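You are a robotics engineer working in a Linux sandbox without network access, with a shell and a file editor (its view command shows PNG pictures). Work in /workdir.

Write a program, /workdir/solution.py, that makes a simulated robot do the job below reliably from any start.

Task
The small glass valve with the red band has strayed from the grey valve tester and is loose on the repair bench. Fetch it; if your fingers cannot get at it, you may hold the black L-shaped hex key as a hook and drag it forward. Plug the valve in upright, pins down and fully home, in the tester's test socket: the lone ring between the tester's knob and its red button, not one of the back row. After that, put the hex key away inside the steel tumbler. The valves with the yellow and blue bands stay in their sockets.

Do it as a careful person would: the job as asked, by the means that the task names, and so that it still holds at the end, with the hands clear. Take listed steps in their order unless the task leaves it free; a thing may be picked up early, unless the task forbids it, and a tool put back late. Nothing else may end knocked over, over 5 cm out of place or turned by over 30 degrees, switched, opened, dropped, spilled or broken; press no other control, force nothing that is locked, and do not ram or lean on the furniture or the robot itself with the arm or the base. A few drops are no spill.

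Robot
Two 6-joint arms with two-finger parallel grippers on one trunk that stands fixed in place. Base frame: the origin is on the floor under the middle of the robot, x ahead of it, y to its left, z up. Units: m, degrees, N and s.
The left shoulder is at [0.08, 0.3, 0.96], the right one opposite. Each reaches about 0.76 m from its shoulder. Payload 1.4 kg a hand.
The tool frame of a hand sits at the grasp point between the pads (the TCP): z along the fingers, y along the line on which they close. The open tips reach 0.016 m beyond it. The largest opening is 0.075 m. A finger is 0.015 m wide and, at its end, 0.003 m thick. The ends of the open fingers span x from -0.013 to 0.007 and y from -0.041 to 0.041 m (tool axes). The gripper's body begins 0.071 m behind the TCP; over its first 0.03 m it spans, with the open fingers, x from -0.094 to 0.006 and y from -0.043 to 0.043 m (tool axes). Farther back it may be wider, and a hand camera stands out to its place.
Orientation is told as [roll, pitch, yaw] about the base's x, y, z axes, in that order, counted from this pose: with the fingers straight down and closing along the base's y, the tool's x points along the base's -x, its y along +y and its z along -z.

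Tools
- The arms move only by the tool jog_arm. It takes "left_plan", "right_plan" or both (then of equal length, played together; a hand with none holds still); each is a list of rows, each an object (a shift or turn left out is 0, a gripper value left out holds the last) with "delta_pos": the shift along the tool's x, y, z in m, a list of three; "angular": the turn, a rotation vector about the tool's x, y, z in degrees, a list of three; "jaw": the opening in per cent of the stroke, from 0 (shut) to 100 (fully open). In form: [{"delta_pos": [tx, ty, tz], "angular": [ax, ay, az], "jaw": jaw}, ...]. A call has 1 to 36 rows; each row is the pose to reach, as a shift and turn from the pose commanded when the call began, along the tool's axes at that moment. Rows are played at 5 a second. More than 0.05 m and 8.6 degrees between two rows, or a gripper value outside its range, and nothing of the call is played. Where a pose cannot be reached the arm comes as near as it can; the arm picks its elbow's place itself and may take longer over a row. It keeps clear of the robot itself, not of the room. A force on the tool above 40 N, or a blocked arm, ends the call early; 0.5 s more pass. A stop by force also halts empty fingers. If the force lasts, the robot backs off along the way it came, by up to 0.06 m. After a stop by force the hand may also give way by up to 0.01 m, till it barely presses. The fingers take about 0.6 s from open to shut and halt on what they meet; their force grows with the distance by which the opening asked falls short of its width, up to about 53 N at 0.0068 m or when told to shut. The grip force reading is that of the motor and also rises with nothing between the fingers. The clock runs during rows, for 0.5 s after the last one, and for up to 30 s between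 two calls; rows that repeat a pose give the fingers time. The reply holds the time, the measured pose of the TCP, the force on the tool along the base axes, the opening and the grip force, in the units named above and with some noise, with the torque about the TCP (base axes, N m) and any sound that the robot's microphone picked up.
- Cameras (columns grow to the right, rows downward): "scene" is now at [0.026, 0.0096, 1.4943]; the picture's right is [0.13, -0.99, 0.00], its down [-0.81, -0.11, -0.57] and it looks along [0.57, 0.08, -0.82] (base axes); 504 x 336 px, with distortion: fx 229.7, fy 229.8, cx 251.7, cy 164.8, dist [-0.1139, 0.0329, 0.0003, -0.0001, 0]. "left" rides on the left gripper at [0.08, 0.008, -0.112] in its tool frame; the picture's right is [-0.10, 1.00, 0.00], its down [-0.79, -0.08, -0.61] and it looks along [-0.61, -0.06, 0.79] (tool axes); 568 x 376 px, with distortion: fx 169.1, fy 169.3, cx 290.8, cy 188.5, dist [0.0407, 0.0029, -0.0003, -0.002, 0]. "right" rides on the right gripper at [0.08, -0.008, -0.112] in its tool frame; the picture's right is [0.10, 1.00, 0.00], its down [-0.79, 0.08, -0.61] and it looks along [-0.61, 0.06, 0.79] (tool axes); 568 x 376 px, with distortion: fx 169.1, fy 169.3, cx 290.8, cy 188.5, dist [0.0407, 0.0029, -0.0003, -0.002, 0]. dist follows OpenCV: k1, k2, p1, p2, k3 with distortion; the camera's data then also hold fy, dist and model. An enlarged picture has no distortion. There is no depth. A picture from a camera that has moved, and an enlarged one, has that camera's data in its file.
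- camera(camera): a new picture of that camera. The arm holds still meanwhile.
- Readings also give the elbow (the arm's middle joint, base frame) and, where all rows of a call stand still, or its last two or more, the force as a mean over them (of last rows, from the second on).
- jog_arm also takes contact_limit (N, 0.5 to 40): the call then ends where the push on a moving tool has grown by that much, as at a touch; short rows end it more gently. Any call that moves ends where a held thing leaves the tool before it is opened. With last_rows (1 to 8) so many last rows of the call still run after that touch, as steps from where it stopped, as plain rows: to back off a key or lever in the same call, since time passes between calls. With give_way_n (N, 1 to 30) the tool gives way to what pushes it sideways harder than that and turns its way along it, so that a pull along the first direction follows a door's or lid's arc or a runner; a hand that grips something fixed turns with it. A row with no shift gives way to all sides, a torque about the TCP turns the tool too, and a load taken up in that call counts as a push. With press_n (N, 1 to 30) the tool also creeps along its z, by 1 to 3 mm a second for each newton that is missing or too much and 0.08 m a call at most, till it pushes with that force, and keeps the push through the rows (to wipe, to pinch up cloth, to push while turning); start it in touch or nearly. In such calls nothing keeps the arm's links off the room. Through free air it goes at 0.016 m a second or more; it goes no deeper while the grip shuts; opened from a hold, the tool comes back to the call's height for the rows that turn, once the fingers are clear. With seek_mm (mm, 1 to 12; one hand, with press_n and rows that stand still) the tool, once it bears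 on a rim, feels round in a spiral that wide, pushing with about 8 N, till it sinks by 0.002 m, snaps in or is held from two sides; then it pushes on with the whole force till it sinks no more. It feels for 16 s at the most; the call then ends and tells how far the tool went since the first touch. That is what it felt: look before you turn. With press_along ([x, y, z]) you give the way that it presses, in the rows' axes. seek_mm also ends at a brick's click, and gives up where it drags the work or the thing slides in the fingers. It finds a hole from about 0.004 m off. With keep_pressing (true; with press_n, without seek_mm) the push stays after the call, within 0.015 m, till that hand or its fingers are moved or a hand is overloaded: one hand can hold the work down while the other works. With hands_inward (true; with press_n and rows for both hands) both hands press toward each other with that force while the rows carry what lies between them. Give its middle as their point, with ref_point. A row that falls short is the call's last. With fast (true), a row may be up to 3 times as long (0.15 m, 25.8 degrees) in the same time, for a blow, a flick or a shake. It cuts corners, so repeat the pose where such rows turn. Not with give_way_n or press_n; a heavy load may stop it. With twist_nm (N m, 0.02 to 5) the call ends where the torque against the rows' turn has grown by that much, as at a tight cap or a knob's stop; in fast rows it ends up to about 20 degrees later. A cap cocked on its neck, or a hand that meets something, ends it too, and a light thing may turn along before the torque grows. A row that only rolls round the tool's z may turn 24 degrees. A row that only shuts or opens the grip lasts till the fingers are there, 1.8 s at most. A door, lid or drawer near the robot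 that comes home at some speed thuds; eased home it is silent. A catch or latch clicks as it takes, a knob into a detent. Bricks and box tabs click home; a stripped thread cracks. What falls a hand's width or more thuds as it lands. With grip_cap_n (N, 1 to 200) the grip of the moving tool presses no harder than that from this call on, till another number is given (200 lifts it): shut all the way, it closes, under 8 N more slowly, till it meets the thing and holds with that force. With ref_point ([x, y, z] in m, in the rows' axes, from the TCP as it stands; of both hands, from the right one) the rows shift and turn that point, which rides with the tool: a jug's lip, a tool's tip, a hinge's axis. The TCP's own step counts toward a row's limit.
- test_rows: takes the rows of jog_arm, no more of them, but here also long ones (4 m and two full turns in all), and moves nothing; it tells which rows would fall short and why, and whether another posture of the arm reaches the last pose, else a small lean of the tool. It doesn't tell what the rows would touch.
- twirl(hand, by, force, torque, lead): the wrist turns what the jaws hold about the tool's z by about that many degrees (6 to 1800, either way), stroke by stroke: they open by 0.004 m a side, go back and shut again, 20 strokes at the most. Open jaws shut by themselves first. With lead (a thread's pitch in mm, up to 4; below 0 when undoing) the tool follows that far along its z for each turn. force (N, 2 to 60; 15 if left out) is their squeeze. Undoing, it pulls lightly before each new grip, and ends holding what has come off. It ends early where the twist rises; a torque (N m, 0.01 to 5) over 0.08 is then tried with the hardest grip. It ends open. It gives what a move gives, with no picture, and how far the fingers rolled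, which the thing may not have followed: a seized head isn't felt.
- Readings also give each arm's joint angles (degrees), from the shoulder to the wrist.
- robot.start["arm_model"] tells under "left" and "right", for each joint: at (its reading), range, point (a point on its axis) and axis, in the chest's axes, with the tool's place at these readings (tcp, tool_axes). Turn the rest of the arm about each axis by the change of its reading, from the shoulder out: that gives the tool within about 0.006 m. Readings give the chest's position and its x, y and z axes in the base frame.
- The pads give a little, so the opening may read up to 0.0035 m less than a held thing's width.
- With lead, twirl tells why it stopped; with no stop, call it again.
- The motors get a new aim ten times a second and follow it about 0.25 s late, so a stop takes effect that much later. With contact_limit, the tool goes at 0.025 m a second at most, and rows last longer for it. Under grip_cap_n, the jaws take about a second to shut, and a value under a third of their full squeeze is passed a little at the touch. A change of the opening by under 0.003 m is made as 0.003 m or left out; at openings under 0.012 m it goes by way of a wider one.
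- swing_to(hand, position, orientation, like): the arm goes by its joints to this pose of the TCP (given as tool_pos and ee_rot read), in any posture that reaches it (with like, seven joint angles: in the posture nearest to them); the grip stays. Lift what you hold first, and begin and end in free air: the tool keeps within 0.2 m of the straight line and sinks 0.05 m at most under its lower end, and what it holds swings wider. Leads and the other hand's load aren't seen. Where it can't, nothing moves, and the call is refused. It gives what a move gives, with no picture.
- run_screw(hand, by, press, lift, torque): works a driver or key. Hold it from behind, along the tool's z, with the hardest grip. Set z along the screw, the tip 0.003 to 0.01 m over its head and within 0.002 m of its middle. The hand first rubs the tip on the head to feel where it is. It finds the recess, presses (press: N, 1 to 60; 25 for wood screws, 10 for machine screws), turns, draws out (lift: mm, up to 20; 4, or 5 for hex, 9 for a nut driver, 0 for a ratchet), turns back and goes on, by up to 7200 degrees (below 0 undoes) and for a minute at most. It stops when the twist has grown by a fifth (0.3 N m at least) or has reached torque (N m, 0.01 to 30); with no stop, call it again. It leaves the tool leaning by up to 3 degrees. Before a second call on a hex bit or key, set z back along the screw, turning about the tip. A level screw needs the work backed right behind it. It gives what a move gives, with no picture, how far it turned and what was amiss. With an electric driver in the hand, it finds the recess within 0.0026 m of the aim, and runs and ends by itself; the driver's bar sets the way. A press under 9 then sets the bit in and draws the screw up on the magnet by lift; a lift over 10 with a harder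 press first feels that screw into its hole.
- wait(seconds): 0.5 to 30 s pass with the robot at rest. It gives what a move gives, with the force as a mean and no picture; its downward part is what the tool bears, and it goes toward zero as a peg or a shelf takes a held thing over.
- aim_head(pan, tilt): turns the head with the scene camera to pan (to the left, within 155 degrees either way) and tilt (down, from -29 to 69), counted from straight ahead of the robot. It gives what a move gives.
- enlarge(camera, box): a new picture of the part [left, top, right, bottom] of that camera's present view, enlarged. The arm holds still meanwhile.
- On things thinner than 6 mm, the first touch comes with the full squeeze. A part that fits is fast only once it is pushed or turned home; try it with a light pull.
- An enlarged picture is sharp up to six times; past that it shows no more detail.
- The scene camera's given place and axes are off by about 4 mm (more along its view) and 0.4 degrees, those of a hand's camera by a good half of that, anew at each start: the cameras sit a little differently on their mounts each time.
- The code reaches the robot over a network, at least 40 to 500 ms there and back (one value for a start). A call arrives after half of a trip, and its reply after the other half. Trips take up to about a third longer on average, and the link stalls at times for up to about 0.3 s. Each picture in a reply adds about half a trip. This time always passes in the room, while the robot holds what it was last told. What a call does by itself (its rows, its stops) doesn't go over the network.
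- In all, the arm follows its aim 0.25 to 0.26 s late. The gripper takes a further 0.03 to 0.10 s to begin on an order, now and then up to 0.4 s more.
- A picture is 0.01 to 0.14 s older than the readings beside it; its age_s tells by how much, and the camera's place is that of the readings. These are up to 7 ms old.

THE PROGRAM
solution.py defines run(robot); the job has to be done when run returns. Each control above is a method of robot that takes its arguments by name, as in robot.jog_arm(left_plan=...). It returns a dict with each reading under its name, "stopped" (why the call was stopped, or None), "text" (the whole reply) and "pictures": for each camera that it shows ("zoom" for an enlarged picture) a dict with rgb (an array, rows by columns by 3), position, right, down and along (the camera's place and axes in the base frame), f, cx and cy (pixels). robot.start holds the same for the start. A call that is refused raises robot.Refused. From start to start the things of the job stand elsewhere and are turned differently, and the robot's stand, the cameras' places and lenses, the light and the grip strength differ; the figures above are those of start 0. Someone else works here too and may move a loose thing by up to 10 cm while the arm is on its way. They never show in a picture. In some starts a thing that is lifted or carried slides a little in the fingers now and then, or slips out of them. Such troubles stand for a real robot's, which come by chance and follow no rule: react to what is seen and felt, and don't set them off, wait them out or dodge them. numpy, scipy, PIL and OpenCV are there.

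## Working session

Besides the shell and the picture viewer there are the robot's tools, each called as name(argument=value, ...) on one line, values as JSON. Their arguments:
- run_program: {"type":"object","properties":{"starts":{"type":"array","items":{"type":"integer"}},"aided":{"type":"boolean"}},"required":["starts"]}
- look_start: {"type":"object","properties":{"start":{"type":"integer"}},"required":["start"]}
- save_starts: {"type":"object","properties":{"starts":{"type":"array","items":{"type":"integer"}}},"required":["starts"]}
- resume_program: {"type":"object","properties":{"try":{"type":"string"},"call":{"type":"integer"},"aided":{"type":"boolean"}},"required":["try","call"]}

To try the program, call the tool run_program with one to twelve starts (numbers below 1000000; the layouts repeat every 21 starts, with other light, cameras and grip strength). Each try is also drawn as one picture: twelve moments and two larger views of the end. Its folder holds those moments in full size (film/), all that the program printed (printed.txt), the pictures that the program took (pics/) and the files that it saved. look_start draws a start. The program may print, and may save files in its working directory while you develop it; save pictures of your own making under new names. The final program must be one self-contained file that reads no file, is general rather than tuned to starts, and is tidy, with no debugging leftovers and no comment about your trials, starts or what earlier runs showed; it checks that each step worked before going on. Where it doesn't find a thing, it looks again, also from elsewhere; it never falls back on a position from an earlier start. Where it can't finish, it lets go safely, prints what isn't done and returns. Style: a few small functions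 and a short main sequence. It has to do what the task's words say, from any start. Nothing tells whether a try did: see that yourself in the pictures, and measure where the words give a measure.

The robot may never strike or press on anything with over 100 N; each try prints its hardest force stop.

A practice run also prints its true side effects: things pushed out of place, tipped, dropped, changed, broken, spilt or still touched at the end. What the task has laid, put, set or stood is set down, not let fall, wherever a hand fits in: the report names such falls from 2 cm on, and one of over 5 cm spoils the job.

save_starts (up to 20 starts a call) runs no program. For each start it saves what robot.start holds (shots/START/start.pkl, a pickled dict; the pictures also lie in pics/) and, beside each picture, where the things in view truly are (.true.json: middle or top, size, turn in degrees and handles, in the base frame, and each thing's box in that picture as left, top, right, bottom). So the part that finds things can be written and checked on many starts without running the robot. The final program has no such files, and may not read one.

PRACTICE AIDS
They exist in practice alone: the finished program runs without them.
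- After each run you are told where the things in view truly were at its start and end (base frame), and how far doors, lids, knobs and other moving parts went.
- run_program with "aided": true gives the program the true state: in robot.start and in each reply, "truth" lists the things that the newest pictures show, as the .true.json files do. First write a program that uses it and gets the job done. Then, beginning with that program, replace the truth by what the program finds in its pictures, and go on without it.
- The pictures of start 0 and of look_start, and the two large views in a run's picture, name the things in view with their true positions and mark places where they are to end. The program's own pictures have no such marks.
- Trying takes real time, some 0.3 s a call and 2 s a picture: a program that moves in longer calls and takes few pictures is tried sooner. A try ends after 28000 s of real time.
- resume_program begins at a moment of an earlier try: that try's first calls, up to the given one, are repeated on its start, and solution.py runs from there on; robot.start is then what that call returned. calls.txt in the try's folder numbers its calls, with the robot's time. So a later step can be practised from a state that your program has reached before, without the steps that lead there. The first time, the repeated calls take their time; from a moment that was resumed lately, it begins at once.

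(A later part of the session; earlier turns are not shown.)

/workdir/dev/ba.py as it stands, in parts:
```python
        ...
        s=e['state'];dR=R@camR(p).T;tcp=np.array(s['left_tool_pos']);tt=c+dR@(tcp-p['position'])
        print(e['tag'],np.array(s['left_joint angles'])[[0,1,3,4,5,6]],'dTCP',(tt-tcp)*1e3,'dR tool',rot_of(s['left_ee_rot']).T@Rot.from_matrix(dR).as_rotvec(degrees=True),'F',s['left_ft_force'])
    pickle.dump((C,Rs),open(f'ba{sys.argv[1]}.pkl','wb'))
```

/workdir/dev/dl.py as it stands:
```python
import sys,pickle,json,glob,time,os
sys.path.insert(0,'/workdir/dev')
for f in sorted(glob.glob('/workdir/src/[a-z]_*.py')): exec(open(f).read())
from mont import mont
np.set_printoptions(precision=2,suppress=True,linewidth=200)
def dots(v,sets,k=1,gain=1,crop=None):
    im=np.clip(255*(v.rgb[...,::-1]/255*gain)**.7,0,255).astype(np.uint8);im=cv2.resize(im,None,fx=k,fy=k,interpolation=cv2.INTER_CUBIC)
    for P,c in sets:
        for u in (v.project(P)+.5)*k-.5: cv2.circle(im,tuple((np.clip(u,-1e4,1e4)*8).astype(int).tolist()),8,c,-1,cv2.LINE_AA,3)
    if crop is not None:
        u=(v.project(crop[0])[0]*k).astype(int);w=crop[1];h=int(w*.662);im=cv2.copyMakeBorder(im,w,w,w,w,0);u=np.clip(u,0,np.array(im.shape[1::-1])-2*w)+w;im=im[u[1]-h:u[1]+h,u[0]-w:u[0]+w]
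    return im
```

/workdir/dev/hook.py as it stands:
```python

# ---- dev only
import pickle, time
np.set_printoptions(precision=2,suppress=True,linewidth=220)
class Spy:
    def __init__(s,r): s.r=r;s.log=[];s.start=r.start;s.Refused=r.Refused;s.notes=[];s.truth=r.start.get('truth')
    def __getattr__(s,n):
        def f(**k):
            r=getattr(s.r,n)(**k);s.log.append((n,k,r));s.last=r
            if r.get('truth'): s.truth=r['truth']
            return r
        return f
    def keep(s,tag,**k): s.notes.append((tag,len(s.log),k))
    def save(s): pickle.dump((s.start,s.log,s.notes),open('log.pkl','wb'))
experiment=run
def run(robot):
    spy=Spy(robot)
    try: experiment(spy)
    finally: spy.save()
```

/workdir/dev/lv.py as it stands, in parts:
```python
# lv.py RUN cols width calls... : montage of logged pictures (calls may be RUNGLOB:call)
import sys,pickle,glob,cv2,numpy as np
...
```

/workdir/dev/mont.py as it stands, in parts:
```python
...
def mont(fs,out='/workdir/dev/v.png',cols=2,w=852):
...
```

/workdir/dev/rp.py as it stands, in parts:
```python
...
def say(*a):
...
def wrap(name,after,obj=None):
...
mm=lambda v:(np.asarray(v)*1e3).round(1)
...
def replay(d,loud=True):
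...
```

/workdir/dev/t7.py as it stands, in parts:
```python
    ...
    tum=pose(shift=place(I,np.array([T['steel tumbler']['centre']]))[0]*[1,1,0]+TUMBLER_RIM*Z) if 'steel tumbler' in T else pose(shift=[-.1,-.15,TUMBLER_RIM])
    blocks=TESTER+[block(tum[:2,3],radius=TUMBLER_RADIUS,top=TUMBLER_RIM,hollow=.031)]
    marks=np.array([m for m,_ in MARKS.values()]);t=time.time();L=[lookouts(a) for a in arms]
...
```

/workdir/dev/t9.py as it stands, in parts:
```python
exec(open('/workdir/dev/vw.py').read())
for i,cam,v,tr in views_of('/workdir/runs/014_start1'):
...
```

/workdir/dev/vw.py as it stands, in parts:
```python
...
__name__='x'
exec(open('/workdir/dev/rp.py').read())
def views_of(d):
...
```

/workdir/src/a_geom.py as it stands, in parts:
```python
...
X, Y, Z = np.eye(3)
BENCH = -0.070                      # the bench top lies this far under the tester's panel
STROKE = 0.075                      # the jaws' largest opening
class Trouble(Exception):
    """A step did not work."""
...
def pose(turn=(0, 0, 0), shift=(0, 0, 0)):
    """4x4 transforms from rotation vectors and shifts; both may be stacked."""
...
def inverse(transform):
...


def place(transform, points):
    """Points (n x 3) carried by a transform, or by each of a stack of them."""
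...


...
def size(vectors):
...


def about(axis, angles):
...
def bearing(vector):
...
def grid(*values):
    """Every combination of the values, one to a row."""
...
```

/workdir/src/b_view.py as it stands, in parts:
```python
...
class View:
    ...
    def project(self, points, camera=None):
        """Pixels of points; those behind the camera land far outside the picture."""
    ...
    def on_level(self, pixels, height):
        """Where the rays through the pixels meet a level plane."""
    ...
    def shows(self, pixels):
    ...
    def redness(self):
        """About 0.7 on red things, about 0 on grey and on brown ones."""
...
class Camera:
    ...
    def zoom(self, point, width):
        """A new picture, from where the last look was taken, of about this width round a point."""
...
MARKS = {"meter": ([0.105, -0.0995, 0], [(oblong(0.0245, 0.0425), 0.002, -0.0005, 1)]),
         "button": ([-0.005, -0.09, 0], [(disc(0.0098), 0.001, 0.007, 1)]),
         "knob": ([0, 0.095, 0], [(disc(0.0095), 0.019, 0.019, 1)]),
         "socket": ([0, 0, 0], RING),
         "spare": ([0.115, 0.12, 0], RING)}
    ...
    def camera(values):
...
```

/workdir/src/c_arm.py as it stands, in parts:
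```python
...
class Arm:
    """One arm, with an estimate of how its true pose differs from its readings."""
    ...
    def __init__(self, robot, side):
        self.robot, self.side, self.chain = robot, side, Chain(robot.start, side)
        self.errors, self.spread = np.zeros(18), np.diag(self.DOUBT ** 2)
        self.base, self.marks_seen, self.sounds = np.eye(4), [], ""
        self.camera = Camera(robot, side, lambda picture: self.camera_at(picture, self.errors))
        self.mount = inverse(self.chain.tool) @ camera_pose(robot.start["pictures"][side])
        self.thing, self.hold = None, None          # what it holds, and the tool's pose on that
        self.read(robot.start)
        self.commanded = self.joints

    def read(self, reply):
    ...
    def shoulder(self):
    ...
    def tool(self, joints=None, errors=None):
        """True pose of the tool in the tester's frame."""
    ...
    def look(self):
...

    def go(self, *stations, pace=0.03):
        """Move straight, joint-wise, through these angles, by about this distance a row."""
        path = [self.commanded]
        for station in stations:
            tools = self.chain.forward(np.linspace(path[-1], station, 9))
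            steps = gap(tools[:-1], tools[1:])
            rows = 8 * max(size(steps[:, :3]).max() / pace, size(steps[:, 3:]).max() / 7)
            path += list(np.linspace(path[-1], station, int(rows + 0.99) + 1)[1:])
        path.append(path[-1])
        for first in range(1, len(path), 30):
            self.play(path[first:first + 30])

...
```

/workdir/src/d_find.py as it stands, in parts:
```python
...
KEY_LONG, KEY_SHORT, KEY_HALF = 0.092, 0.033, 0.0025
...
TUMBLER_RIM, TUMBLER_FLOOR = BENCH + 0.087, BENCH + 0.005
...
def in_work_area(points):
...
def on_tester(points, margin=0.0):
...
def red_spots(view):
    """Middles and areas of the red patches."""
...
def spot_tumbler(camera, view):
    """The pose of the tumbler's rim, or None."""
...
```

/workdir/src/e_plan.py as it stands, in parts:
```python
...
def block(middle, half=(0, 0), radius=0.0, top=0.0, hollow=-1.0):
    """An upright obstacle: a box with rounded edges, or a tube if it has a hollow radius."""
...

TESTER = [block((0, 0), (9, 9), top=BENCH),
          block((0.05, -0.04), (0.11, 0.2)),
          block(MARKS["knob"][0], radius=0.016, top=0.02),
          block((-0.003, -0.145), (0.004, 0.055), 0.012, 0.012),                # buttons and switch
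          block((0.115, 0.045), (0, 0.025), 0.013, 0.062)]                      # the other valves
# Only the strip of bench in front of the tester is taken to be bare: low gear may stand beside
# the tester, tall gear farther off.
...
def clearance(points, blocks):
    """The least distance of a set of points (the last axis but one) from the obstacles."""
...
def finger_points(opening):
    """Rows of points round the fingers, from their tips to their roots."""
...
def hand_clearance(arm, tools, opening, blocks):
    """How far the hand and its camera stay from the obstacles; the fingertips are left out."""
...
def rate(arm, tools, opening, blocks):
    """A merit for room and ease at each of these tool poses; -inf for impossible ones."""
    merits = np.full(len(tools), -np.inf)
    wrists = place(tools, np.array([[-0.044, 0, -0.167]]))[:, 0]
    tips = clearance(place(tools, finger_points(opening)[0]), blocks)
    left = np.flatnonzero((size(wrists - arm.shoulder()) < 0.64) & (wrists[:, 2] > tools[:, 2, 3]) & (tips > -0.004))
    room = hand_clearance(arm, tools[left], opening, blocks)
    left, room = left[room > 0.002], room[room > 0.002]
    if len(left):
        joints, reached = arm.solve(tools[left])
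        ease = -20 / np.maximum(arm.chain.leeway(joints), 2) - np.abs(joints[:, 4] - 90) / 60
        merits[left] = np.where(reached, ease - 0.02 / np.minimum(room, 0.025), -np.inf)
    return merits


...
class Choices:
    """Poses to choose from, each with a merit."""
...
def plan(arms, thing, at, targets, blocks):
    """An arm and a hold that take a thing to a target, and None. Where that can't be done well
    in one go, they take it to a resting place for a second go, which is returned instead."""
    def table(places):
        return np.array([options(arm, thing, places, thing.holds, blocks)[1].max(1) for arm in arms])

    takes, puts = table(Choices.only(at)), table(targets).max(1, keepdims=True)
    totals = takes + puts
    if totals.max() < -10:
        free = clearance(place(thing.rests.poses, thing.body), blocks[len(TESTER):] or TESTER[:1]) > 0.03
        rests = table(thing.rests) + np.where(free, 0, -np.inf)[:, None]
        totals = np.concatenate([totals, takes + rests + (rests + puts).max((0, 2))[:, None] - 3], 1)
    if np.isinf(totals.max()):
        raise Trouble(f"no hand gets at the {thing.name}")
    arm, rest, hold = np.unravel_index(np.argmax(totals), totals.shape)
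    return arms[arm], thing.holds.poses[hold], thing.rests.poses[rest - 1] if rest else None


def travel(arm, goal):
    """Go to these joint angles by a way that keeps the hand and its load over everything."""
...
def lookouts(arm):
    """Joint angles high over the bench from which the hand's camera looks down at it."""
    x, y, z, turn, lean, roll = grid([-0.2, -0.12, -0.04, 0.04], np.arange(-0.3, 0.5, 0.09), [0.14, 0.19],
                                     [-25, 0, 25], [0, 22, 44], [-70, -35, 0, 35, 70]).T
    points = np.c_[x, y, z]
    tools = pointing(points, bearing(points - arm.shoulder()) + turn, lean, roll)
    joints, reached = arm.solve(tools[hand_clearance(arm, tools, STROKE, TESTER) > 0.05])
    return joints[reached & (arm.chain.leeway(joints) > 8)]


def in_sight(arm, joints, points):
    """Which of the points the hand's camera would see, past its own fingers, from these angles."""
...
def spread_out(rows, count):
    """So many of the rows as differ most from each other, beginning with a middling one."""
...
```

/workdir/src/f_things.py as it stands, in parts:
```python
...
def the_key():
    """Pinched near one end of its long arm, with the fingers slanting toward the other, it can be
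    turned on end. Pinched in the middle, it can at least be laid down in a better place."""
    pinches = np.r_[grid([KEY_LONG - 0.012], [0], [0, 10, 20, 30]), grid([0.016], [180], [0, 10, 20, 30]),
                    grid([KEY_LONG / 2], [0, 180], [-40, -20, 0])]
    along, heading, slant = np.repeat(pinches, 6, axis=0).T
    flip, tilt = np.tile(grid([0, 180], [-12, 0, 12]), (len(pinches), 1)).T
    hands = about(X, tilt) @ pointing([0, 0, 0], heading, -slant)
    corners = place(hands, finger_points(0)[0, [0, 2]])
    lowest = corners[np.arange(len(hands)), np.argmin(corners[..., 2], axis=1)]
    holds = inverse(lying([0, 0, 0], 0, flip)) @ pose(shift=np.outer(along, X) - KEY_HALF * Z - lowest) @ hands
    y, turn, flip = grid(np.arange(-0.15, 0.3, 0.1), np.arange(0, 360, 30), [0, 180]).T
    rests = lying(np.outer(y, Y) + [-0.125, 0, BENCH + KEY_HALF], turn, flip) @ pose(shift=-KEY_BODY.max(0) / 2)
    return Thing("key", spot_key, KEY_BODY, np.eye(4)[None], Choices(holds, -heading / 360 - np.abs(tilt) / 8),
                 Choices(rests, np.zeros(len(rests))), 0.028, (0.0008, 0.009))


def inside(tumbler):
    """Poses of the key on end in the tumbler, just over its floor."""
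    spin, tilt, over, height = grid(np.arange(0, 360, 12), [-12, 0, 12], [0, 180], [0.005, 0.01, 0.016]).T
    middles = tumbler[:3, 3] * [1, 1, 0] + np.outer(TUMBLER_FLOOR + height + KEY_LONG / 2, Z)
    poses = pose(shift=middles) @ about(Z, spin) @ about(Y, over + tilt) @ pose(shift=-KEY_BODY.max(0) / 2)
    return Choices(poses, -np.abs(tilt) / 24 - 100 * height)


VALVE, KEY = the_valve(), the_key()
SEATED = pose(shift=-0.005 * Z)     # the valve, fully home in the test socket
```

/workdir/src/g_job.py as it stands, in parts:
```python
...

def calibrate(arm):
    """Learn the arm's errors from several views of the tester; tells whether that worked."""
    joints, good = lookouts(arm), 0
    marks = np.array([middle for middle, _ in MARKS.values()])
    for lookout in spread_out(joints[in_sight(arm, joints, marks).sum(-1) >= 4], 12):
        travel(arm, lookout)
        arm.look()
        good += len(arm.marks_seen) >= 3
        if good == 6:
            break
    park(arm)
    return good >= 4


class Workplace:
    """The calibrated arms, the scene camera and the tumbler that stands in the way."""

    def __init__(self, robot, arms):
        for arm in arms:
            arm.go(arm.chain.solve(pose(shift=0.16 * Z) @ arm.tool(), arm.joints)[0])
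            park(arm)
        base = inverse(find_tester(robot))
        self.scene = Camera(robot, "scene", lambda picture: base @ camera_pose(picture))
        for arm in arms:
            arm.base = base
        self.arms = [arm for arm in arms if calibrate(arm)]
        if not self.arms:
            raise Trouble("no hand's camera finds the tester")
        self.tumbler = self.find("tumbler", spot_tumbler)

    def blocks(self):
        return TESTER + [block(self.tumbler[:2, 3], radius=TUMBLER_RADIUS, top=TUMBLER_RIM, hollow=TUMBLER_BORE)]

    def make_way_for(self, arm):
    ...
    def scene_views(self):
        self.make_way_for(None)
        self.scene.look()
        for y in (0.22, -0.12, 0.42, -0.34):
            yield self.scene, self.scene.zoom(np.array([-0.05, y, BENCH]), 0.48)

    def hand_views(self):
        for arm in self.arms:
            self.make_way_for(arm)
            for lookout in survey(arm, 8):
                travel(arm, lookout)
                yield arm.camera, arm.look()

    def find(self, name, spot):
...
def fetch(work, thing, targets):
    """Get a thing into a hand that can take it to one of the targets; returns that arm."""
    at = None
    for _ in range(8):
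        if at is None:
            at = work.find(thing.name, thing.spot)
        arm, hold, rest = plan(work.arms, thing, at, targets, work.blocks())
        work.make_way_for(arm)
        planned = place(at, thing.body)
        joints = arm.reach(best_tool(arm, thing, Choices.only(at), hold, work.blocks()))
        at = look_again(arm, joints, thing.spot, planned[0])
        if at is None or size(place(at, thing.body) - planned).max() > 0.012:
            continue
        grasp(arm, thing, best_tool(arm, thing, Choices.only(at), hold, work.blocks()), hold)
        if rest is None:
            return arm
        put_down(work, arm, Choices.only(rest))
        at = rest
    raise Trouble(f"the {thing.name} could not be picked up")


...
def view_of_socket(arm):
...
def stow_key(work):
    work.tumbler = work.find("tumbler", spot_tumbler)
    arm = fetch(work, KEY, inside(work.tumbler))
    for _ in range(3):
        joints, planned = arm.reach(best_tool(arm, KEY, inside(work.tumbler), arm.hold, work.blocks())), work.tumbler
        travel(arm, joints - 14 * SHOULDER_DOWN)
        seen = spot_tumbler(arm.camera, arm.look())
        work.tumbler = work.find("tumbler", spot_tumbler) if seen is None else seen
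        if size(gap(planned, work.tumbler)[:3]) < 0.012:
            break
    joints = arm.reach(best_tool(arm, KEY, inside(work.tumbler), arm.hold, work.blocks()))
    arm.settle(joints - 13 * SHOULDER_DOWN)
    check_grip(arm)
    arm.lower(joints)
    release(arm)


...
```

View /workdir/dev/v.png

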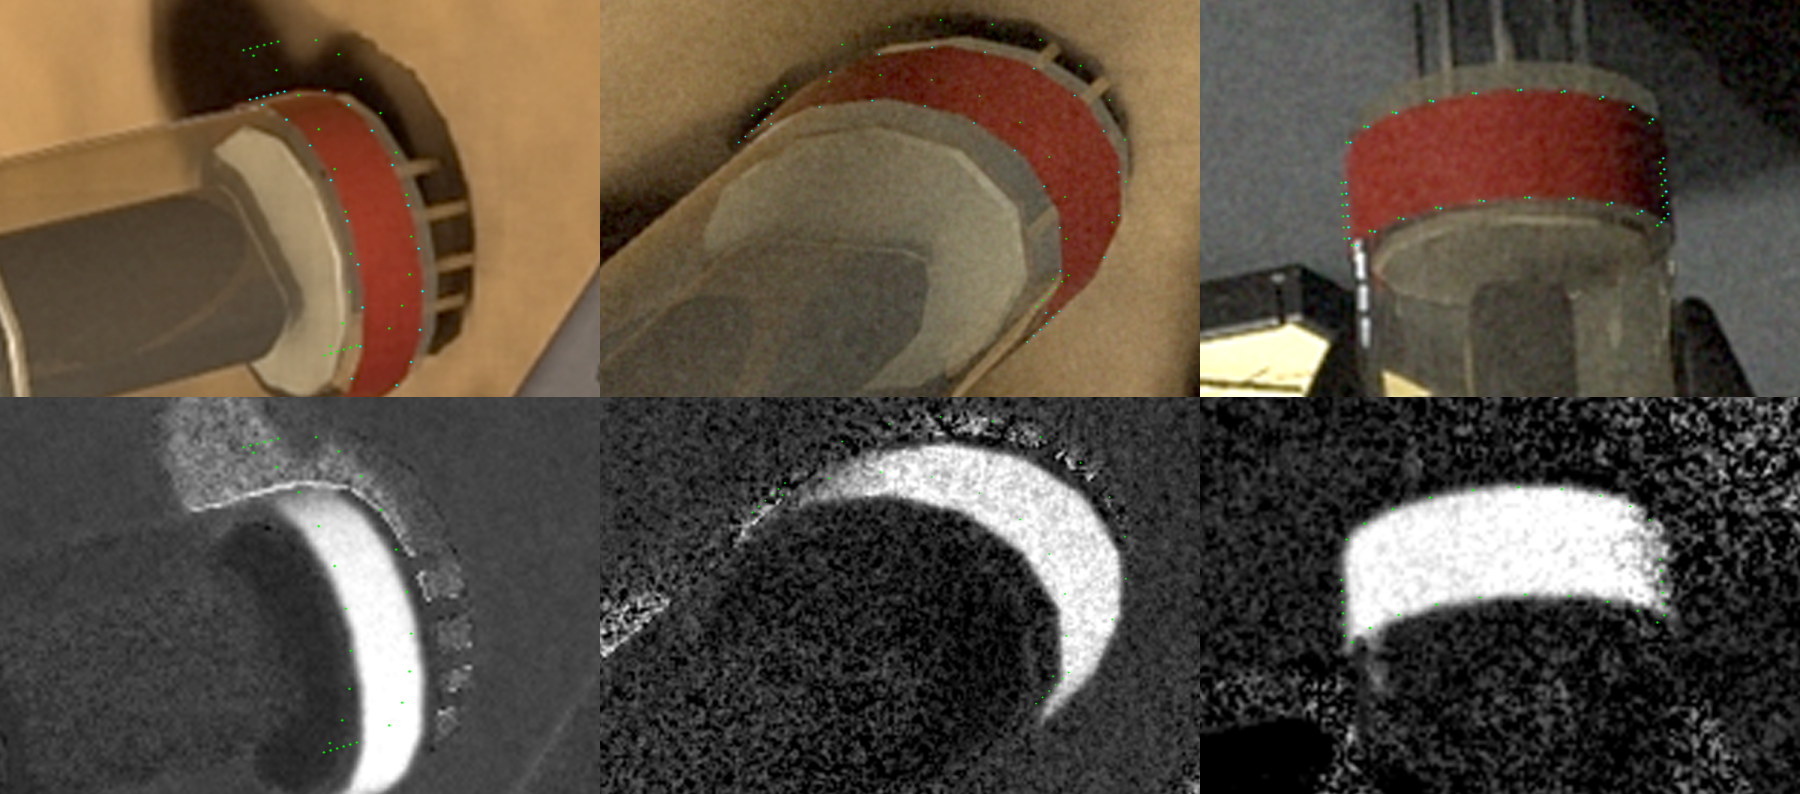

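```bash
cd /workdir && ls runs/015_start1/film && cat > dev/t10.py <<'EOF'
__name__='x'
exec(open('/workdir/dev/rp.py').read())
def rd(r,a,reply):
    if R.i>135 and a.side=='left':
        T=a.tool();say(R.log[R.i-1][0],mm(T[:3,3]),'lean %.0f'%np.degrees(np.arccos(-T[2,2])),'w',a.opening,reply['left_ft_force'],mm(place(T,a.load)).round().tolist(),'fing',mm(clearance(place(T,finger_points(a.opening).reshape(-1,3)),[block([-.099,-.128],radius=.0372,top=TUMBLER_RIM,hollow=.0315)])))
wrap('read',rd,Arm)
replay('/workdir/runs/015_start1')
EOF
python3 dev/t10.py; python3 dev/lv.py 015 2 700 114 135
```

```text
00_0s.png
01_18s.png
02_40s.png
03_67s.png
04_78s.png
05_96s.png
06_116s.png
07_155s.png
08_187s.png
09_210s.png
10_253s.png
11_305s.png
== 015_start1 146 calls
98 ! None snap
136 jog_arm [-193.5  397.3  203.7] lean 57 w 0.0041 [-1.9, -2.0, -3.3] [[-195.0, 437.0, 219.0], [-180.0, 407.0, 219.0], [-182.0, 407.0, 127.0]] fing 451.3
137 jog_arm [-73.9 141.6 187.9] lean 58 w 0.0041 [-4.0, 1.6, -2.9] [[-53.0, 175.0, 203.0], [-57.0, 142.0, 204.0], [-58.0, 142.0, 112.0]] fing 212.3
138 jog_arm [-125.8 -130.1  153.2] lean 58 w 0.0041 [-3.2, 3.5, -1.6] [[-91.0, -111.0, 168.0], [-111.0, -137.0, 169.0], [-112.0, -139.0, 77.0]] fing 121.7
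139 jog_arm [-124.4 -134.5  152.3] lean 59 w 0.0041 [-0.3, -0.8, 0.1] [[-90.0, -115.0, 168.0], [-109.0, -142.0, 168.0], [-110.0, -144.0, 76.0]] fing 120.9
140 jog_arm [-119.4 -135.8   29.9] lean 46 w 0.0041 [-4.0, 2.9, -0.3] [[-83.0, -118.0, 42.0], [-102.0, -145.0, 42.0], [-118.0, -134.0, -48.0]] fing 7.4
141 jog_arm [-119.4 -135.7   29.9] lean 46 w 0.0281 [-3.9, 3.1, -0.5] [] fing -1.4
142 jog_arm [-117.9 -137.2   82.3] lean 51 w 0.0281 [0.8, -1.3, -1.1] [] fing 49.7
143 jog_arm [-118.2 -137.5   82.8] lean 51 w 0.0551 [2.2, -3.1, -0.8] [] fing 50.1
144 jog_arm [-272.1  464.3  204.9] lean 57 w 0.0551 [4.0, 1.7, 4.6] [] fing 503.3
145 jog_arm [-393.1  502.1  196.3] lean 57 w 0.0551 [1.8, 1.3, 2.1] [] fing 576.6
```

View /workdir/runs/015_start1/film.png

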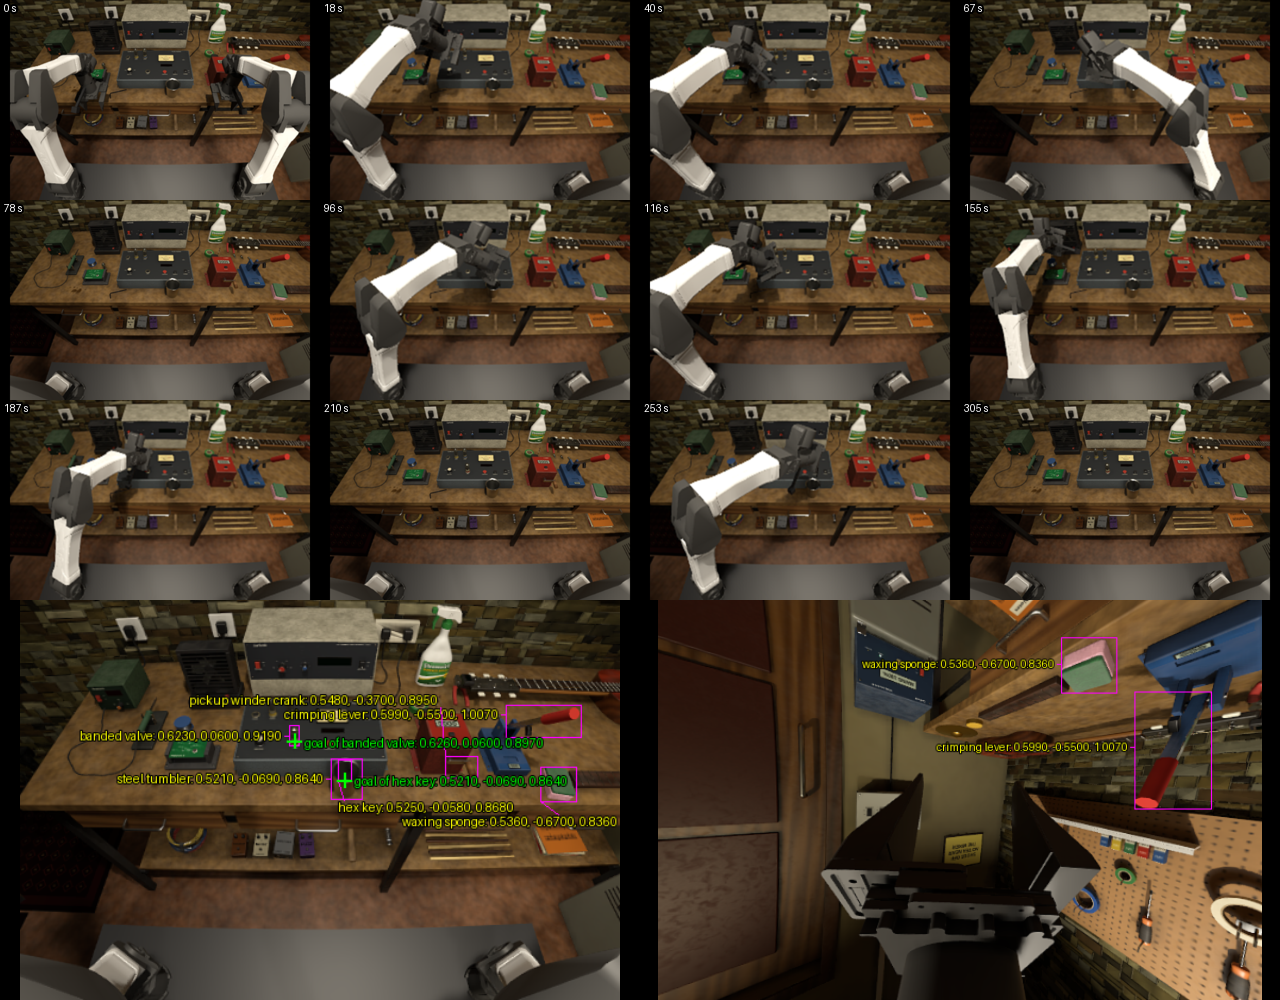

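```bash
cd /workdir && cat > dev/t10.py <<'EOF'
exec(open('/workdir/dev/vw.py').read())
ims=[];P=np.array([[.074,.26,BENCH+.013]])
for d in('015','014'):
  for i,cam,v,tr in views_of(f'/workdir/runs/{d}_start1'):
    if cam[-1]=='*' and cam!='scene*' or i>83: continue
    u=v.project(P)[0];e=v.eye-P[0]
    red=cv2.GaussianBlur(v.redness(),(0,0),1);out=[]
    for p,a in zip(*red_spots(v)):
        sp=v.on_level(p,BENCH+.013)[0];sc=size(sp-v.eye)/v.lens[0,0]
        if in_work_area(sp) and 2e-5<a*sc**2<8e-4 and not on_tester(v.on_level(p,.012)[0]):
            x,y=p.round().astype(int);out.append(('T' if size(p-u)<8 else 'F')+'%.2f/%d'%(red[max(y-2,0):y+3,max(x-2,0):x+3].max(),a*sc**2*1e6))
    if out: print(d,i,cam,out)
    if d=='015' and cam[0]!='s' and v.shows(u):
        im=dots(v,[],k=6,crop=(P,150));cv2.putText(im,'%d %d/%d'%(i,bearing(-e),np.degrees(np.arcsin(e[2]/size(e)))),(5,20),0,.7,(0,255,255),1);ims.append(im)
mont(ims,cols=6,w=300)
EOF
python3 dev/t10.py
```

```text
015 18 left ['F0.67/103']
015 23 right ['F0.61/212', 'F0.62/740']
015 25 right ['F0.62/88', 'F0.59/283']
015 27 right ['F0.77/763']
015 31 right ['F0.44/24', 'F0.44/62', 'F0.45/40', 'F0.43/115']
015 34 scene* ['F0.68/25']
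015 38 scene* ['F0.71/26']
015 40 scene* ['F0.70/26']
015 45 left ['F0.70/320', 'F0.75/224']
015 50 left ['F0.49/208', 'F0.54/168']
015 57 left ['F0.93/320', 'F0.69/105']
015 61 left ['F0.65/104', 'F0.66/227', 'F0.68/73', 'F0.66/78', 'F0.74/250']
015 71 left ['F0.69/237']
015 77 right ['T0.57/182', 'F0.63/207', 'F0.62/158']
015 82 left ['F0.74/160']
014 14 left ['F0.52/458']
014 16 left ['F0.51/29', 'F0.53/54', 'F0.66/141']
014 29 right ['F0.67/369', 'F0.59/202']
014 31 right ['F0.43/25', 'F0.45/103']
014 34 scene* ['F0.70/26']
014 35 scene* ['F0.86/32']
014 37 scene* ['F0.74/23']
014 38 scene* ['F0.79/31']
014 40 scene* ['F0.73/27']
014 41 scene* ['F0.87/30']
014 52 left ['F0.55/574']
014 78 right ['F0.64/140']
```

View /workdir/dev/v.png

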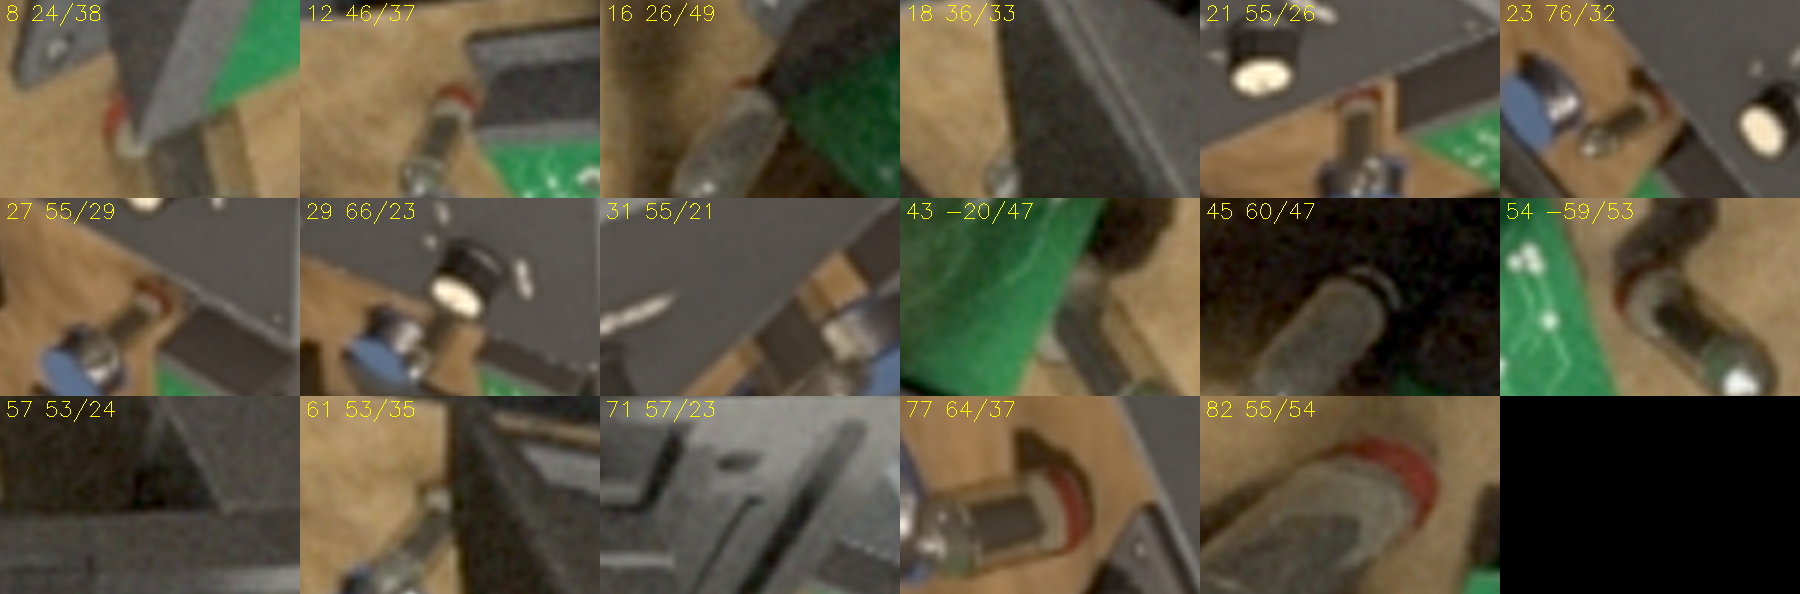

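```bash
cd /workdir && python3 - <<'EOF'
p='src/e_plan.py';s=open(p).read()
s=s.replace('''    tips = clearance(place(tools, finger_points(opening)[0]), blocks)
    left = np.flatnonzero((size(wrists - arm.shoulder()) < 0.64) & (wrists[:, 2] > tools[:, 2, 3]) & (tips > -0.004))
    room = hand_clearance(arm, tools[left], opening, blocks)
''','''    tips = place(tools, finger_points(opening)[0])
    left = np.flatnonzero((size(wrists - arm.shoulder()) < 0.64) & (wrists[:, 2] > tools[:, 2, 3])
                          & (clearance(tips, FLOORS) > -0.004))
    room = np.minimum(hand_clearance(arm, tools[left], opening, FLOORS + blocks), clearance(tips[left], blocks))
''')
s=s.replace('''TESTER = [block((0, 0), (9, 9), top=BENCH),
          block((0.05, -0.04), (0.11, 0.2)),
          block(MARKS["knob"][0], radius=0.016, top=0.02),
          block((-0.003, -0.145), (0.004, 0.055), 0.012, 0.012),                # buttons and switch
          block((0.115, 0.045), (0, 0.025), 0.013, 0.062)]                      # the other valves
''','''FLOORS = [block((0, 0), (9, 9), top=BENCH), block((0.05, -0.04), (0.11, 0.2))]  # bench and panel
FITTINGS = [block(MARKS["knob"][0], radius=0.016, top=0.02),
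            block((-0.003, -0.145), (0.004, 0.055), 0.012, 0.012),              # buttons and switch
            block((0.115, 0.045), (0, 0.025), 0.013, 0.062)]                    # the other valves
''')
s=s.replace('blocks[len(TESTER):] or TESTER[:1]) > 0.03','blocks) > 0.03').replace('hand_clearance(arm, tools, STROKE, TESTER) > 0.05','hand_clearance(arm, tools, STROKE, FITTINGS) > 0.05')
open(p,'w').write(s)
p='src/f_things.py';s=open(p).read()
s=s.replace('0.028, (0.0008, 0.009))','0.021, (0.002, 0.008))')
i=s.index('def inside');j=s.index('VALVE, KEY =')
s=s[:i]+'''def inside(tumbler):
    """Poses of the key on end in the tumbler, just over its floor, bend down or tip down."""
    spin, tilt, over, height = grid(np.arange(0, 360, 10), [-12, 0, 12], [0, 180], [0.005, 0.01, 0.015]).T
    middles = tumbler[:3, 3] * [1, 1, 0] + np.outer(TUMBLER_FLOOR + height + KEY_LONG / 2, Z)
    centring = pose(shift=np.outer(np.where(over, -0.007, -0.013), Y) - KEY_LONG / 2 * Z)
    poses = pose(shift=middles) @ about(Z, spin) @ about(Y, over + tilt) @ centring
    return Choices(poses, -np.abs(tilt) / 24 - 100 * height)


'''+s[j:]
open(p,'w').write(s)
p='src/c_arm.py';s=open(p).read()
s=s.replace('self.base, self.marks_seen, self.sounds = np.eye(4), [], ""','self.base, self.calibrated, self.marks_seen, self.sounds = np.eye(4), False, [], ""').replace('pace=0.03)','pace=0.04)')
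open(p,'w').write(s)
p='src/g_job.py';s=open(p).read()
s=s.replace('return TESTER + [block','return FITTINGS + [block')
i=s.index('def calibrate');j=s.index('class Workplace')
s=s[:i]+'''def calibrate(arm):
    """Learn the arm's errors from several views of the tester."""
    joints, good = lookouts(arm), 0
    marks = np.array([middle for middle, _ in MARKS.values()])
    for lookout in spread_out(joints[in_sight(arm, joints, marks).sum(-1) >= 4], 14):
        travel(arm, lookout)
        arm.look()
        good += len(arm.marks_seen) >= 3
        if good == 6:
            arm.calibrated = True
            return
    raise Trouble(f"the {arm.side} hand's camera does not find the tester")


'''+s[j:]
s=s.replace('''        self.arms = [arm for arm in arms if calibrate(arm)]
        if not self.arms:
            raise Trouble("no hand's camera finds the tester")
''','''        self.arms = [arm for arm in arms if len(lookouts(arm)) > 50]
''')
s=s.replace('''        work.make_way_for(arm)
        planned''','''        work.make_way_for(arm)
        if not arm.calibrated:
            calibrate(arm)
            continue
        planned''')
s=s.replace('''            self.make_way_for(arm)
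            for lookout''','''            self.make_way_for(arm)
            if not arm.calibrated:
                calibrate(arm)
            for lookout''')
s=s.replace('''    work.tumbler = work.find("tumbler", spot_tumbler)
    arm = fetch(work, KEY''','''    arm = fetch(work, KEY''')
s=s.replace('seen = spot_tumbler(arm.camera, arm.look())','''work.scene.look()
        seen = spot_tumbler(work.scene, work.scene.zoom(planned[:3, 3] + 0.04 * Z, 0.45))''')
s=s.replace('for y in (0.22, -0.12, 0.42, -0.34):','for y in (0.24, -0.14, 0.44, -0.36):').replace('np.array([-0.05, y, BENCH]), 0.48)','np.array([0, y, BENCH]), 0.52)')
open(p,'w').write(s)
EOF
sed -i 's/blocks=TESTER+/blocks=FITTINGS+/' dev/t7.py
cat > dev/x1.py <<'EOF'
# valve from truth, extra pictures for data
_init=Workplace.__init__
def _i(s,robot,arms):
    global WORK,SPY
    WORK,SPY=s,robot;_init(s,robot,arms)
Workplace.__init__=_i
def true_valve():
    al=[t for l in SPY.log for t in l[2].get('truth') or []]
    g=lambda n:next(np.array(t['centre']) for t in al if t['name']==n)
    so,kn=g('valve tester test socket'),g('heater voltage knob');S=pose(np.round((bearing(kn-so)-90)/5)*5*Z,[so[0],so[1],.89])
    for t in SPY.log[-1][2].get('truth') or []:
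        c=place(inverse(S),np.array([t['centre']]))[0]
        if t['name']=='banded valve' and not(abs(c[0]-.115)<.002 and abs(c[2]-.028)<.002): return c,t['tilt']
    return None,None
def _spot(camera,view):
    c,tilt=true_valve()
    if c is None: return None
    camera.zoom(c,.2)
    if tilt>20: raise SystemExit('valve fell')
    return pose(shift=c-.033*Z)
VALVE.spot=_spot
def measure_valve(arm):
    view_of_socket(arm);c,tilt=true_valve()
    WORK.scene.look();WORK.scene.zoom(.03*Z,.15)
    v=arm.tool()@inverse(arm.hold);arm.hold=inverse(pose(shift=c-place(v,.033*Z[None])[0])@v)@arm.tool()
def trace_band(view,start,doubt): return start,1
_rel=release
def release(arm):
    if arm.thing is KEY: WORK.scene.look();WORK.scene.zoom(arm.tool()[:3,3],.25)
    _rel(arm)
_low=Arm.lower
def _l(s,j):
    if s.thing is KEY: s.camera.look();s.camera.zoom(place(s.tool(),s.load).mean(0),.2)
    _low(s,j)
Arm.lower=_l
def experiment(spy):
    main(spy);WORK.scene.look();WORK.scene.zoom(.03*Z,.15);WORK.scene.zoom(WORK.tumbler[:3,3],.2)
EOF
sed -i 's/^experiment=run/experiment=main=run/' dev/hook.py; dev/build.sh dev/x1.py; python3 dev/t7.py 1 12
```

```text
Traceback (most recent call last):
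  File "/workdir/dev/t7.py", line 19, in <module>
    n=[int(((sight(a,l,marks)>0).sum(-1)>=4).sum()) for a,l in zip(arms,L)];print(s,'lookouts',[len(l) for l in L],n,'%.1f'%(time.time()-t))
             ^^^^^
NameError: name 'sight' is not defined
```

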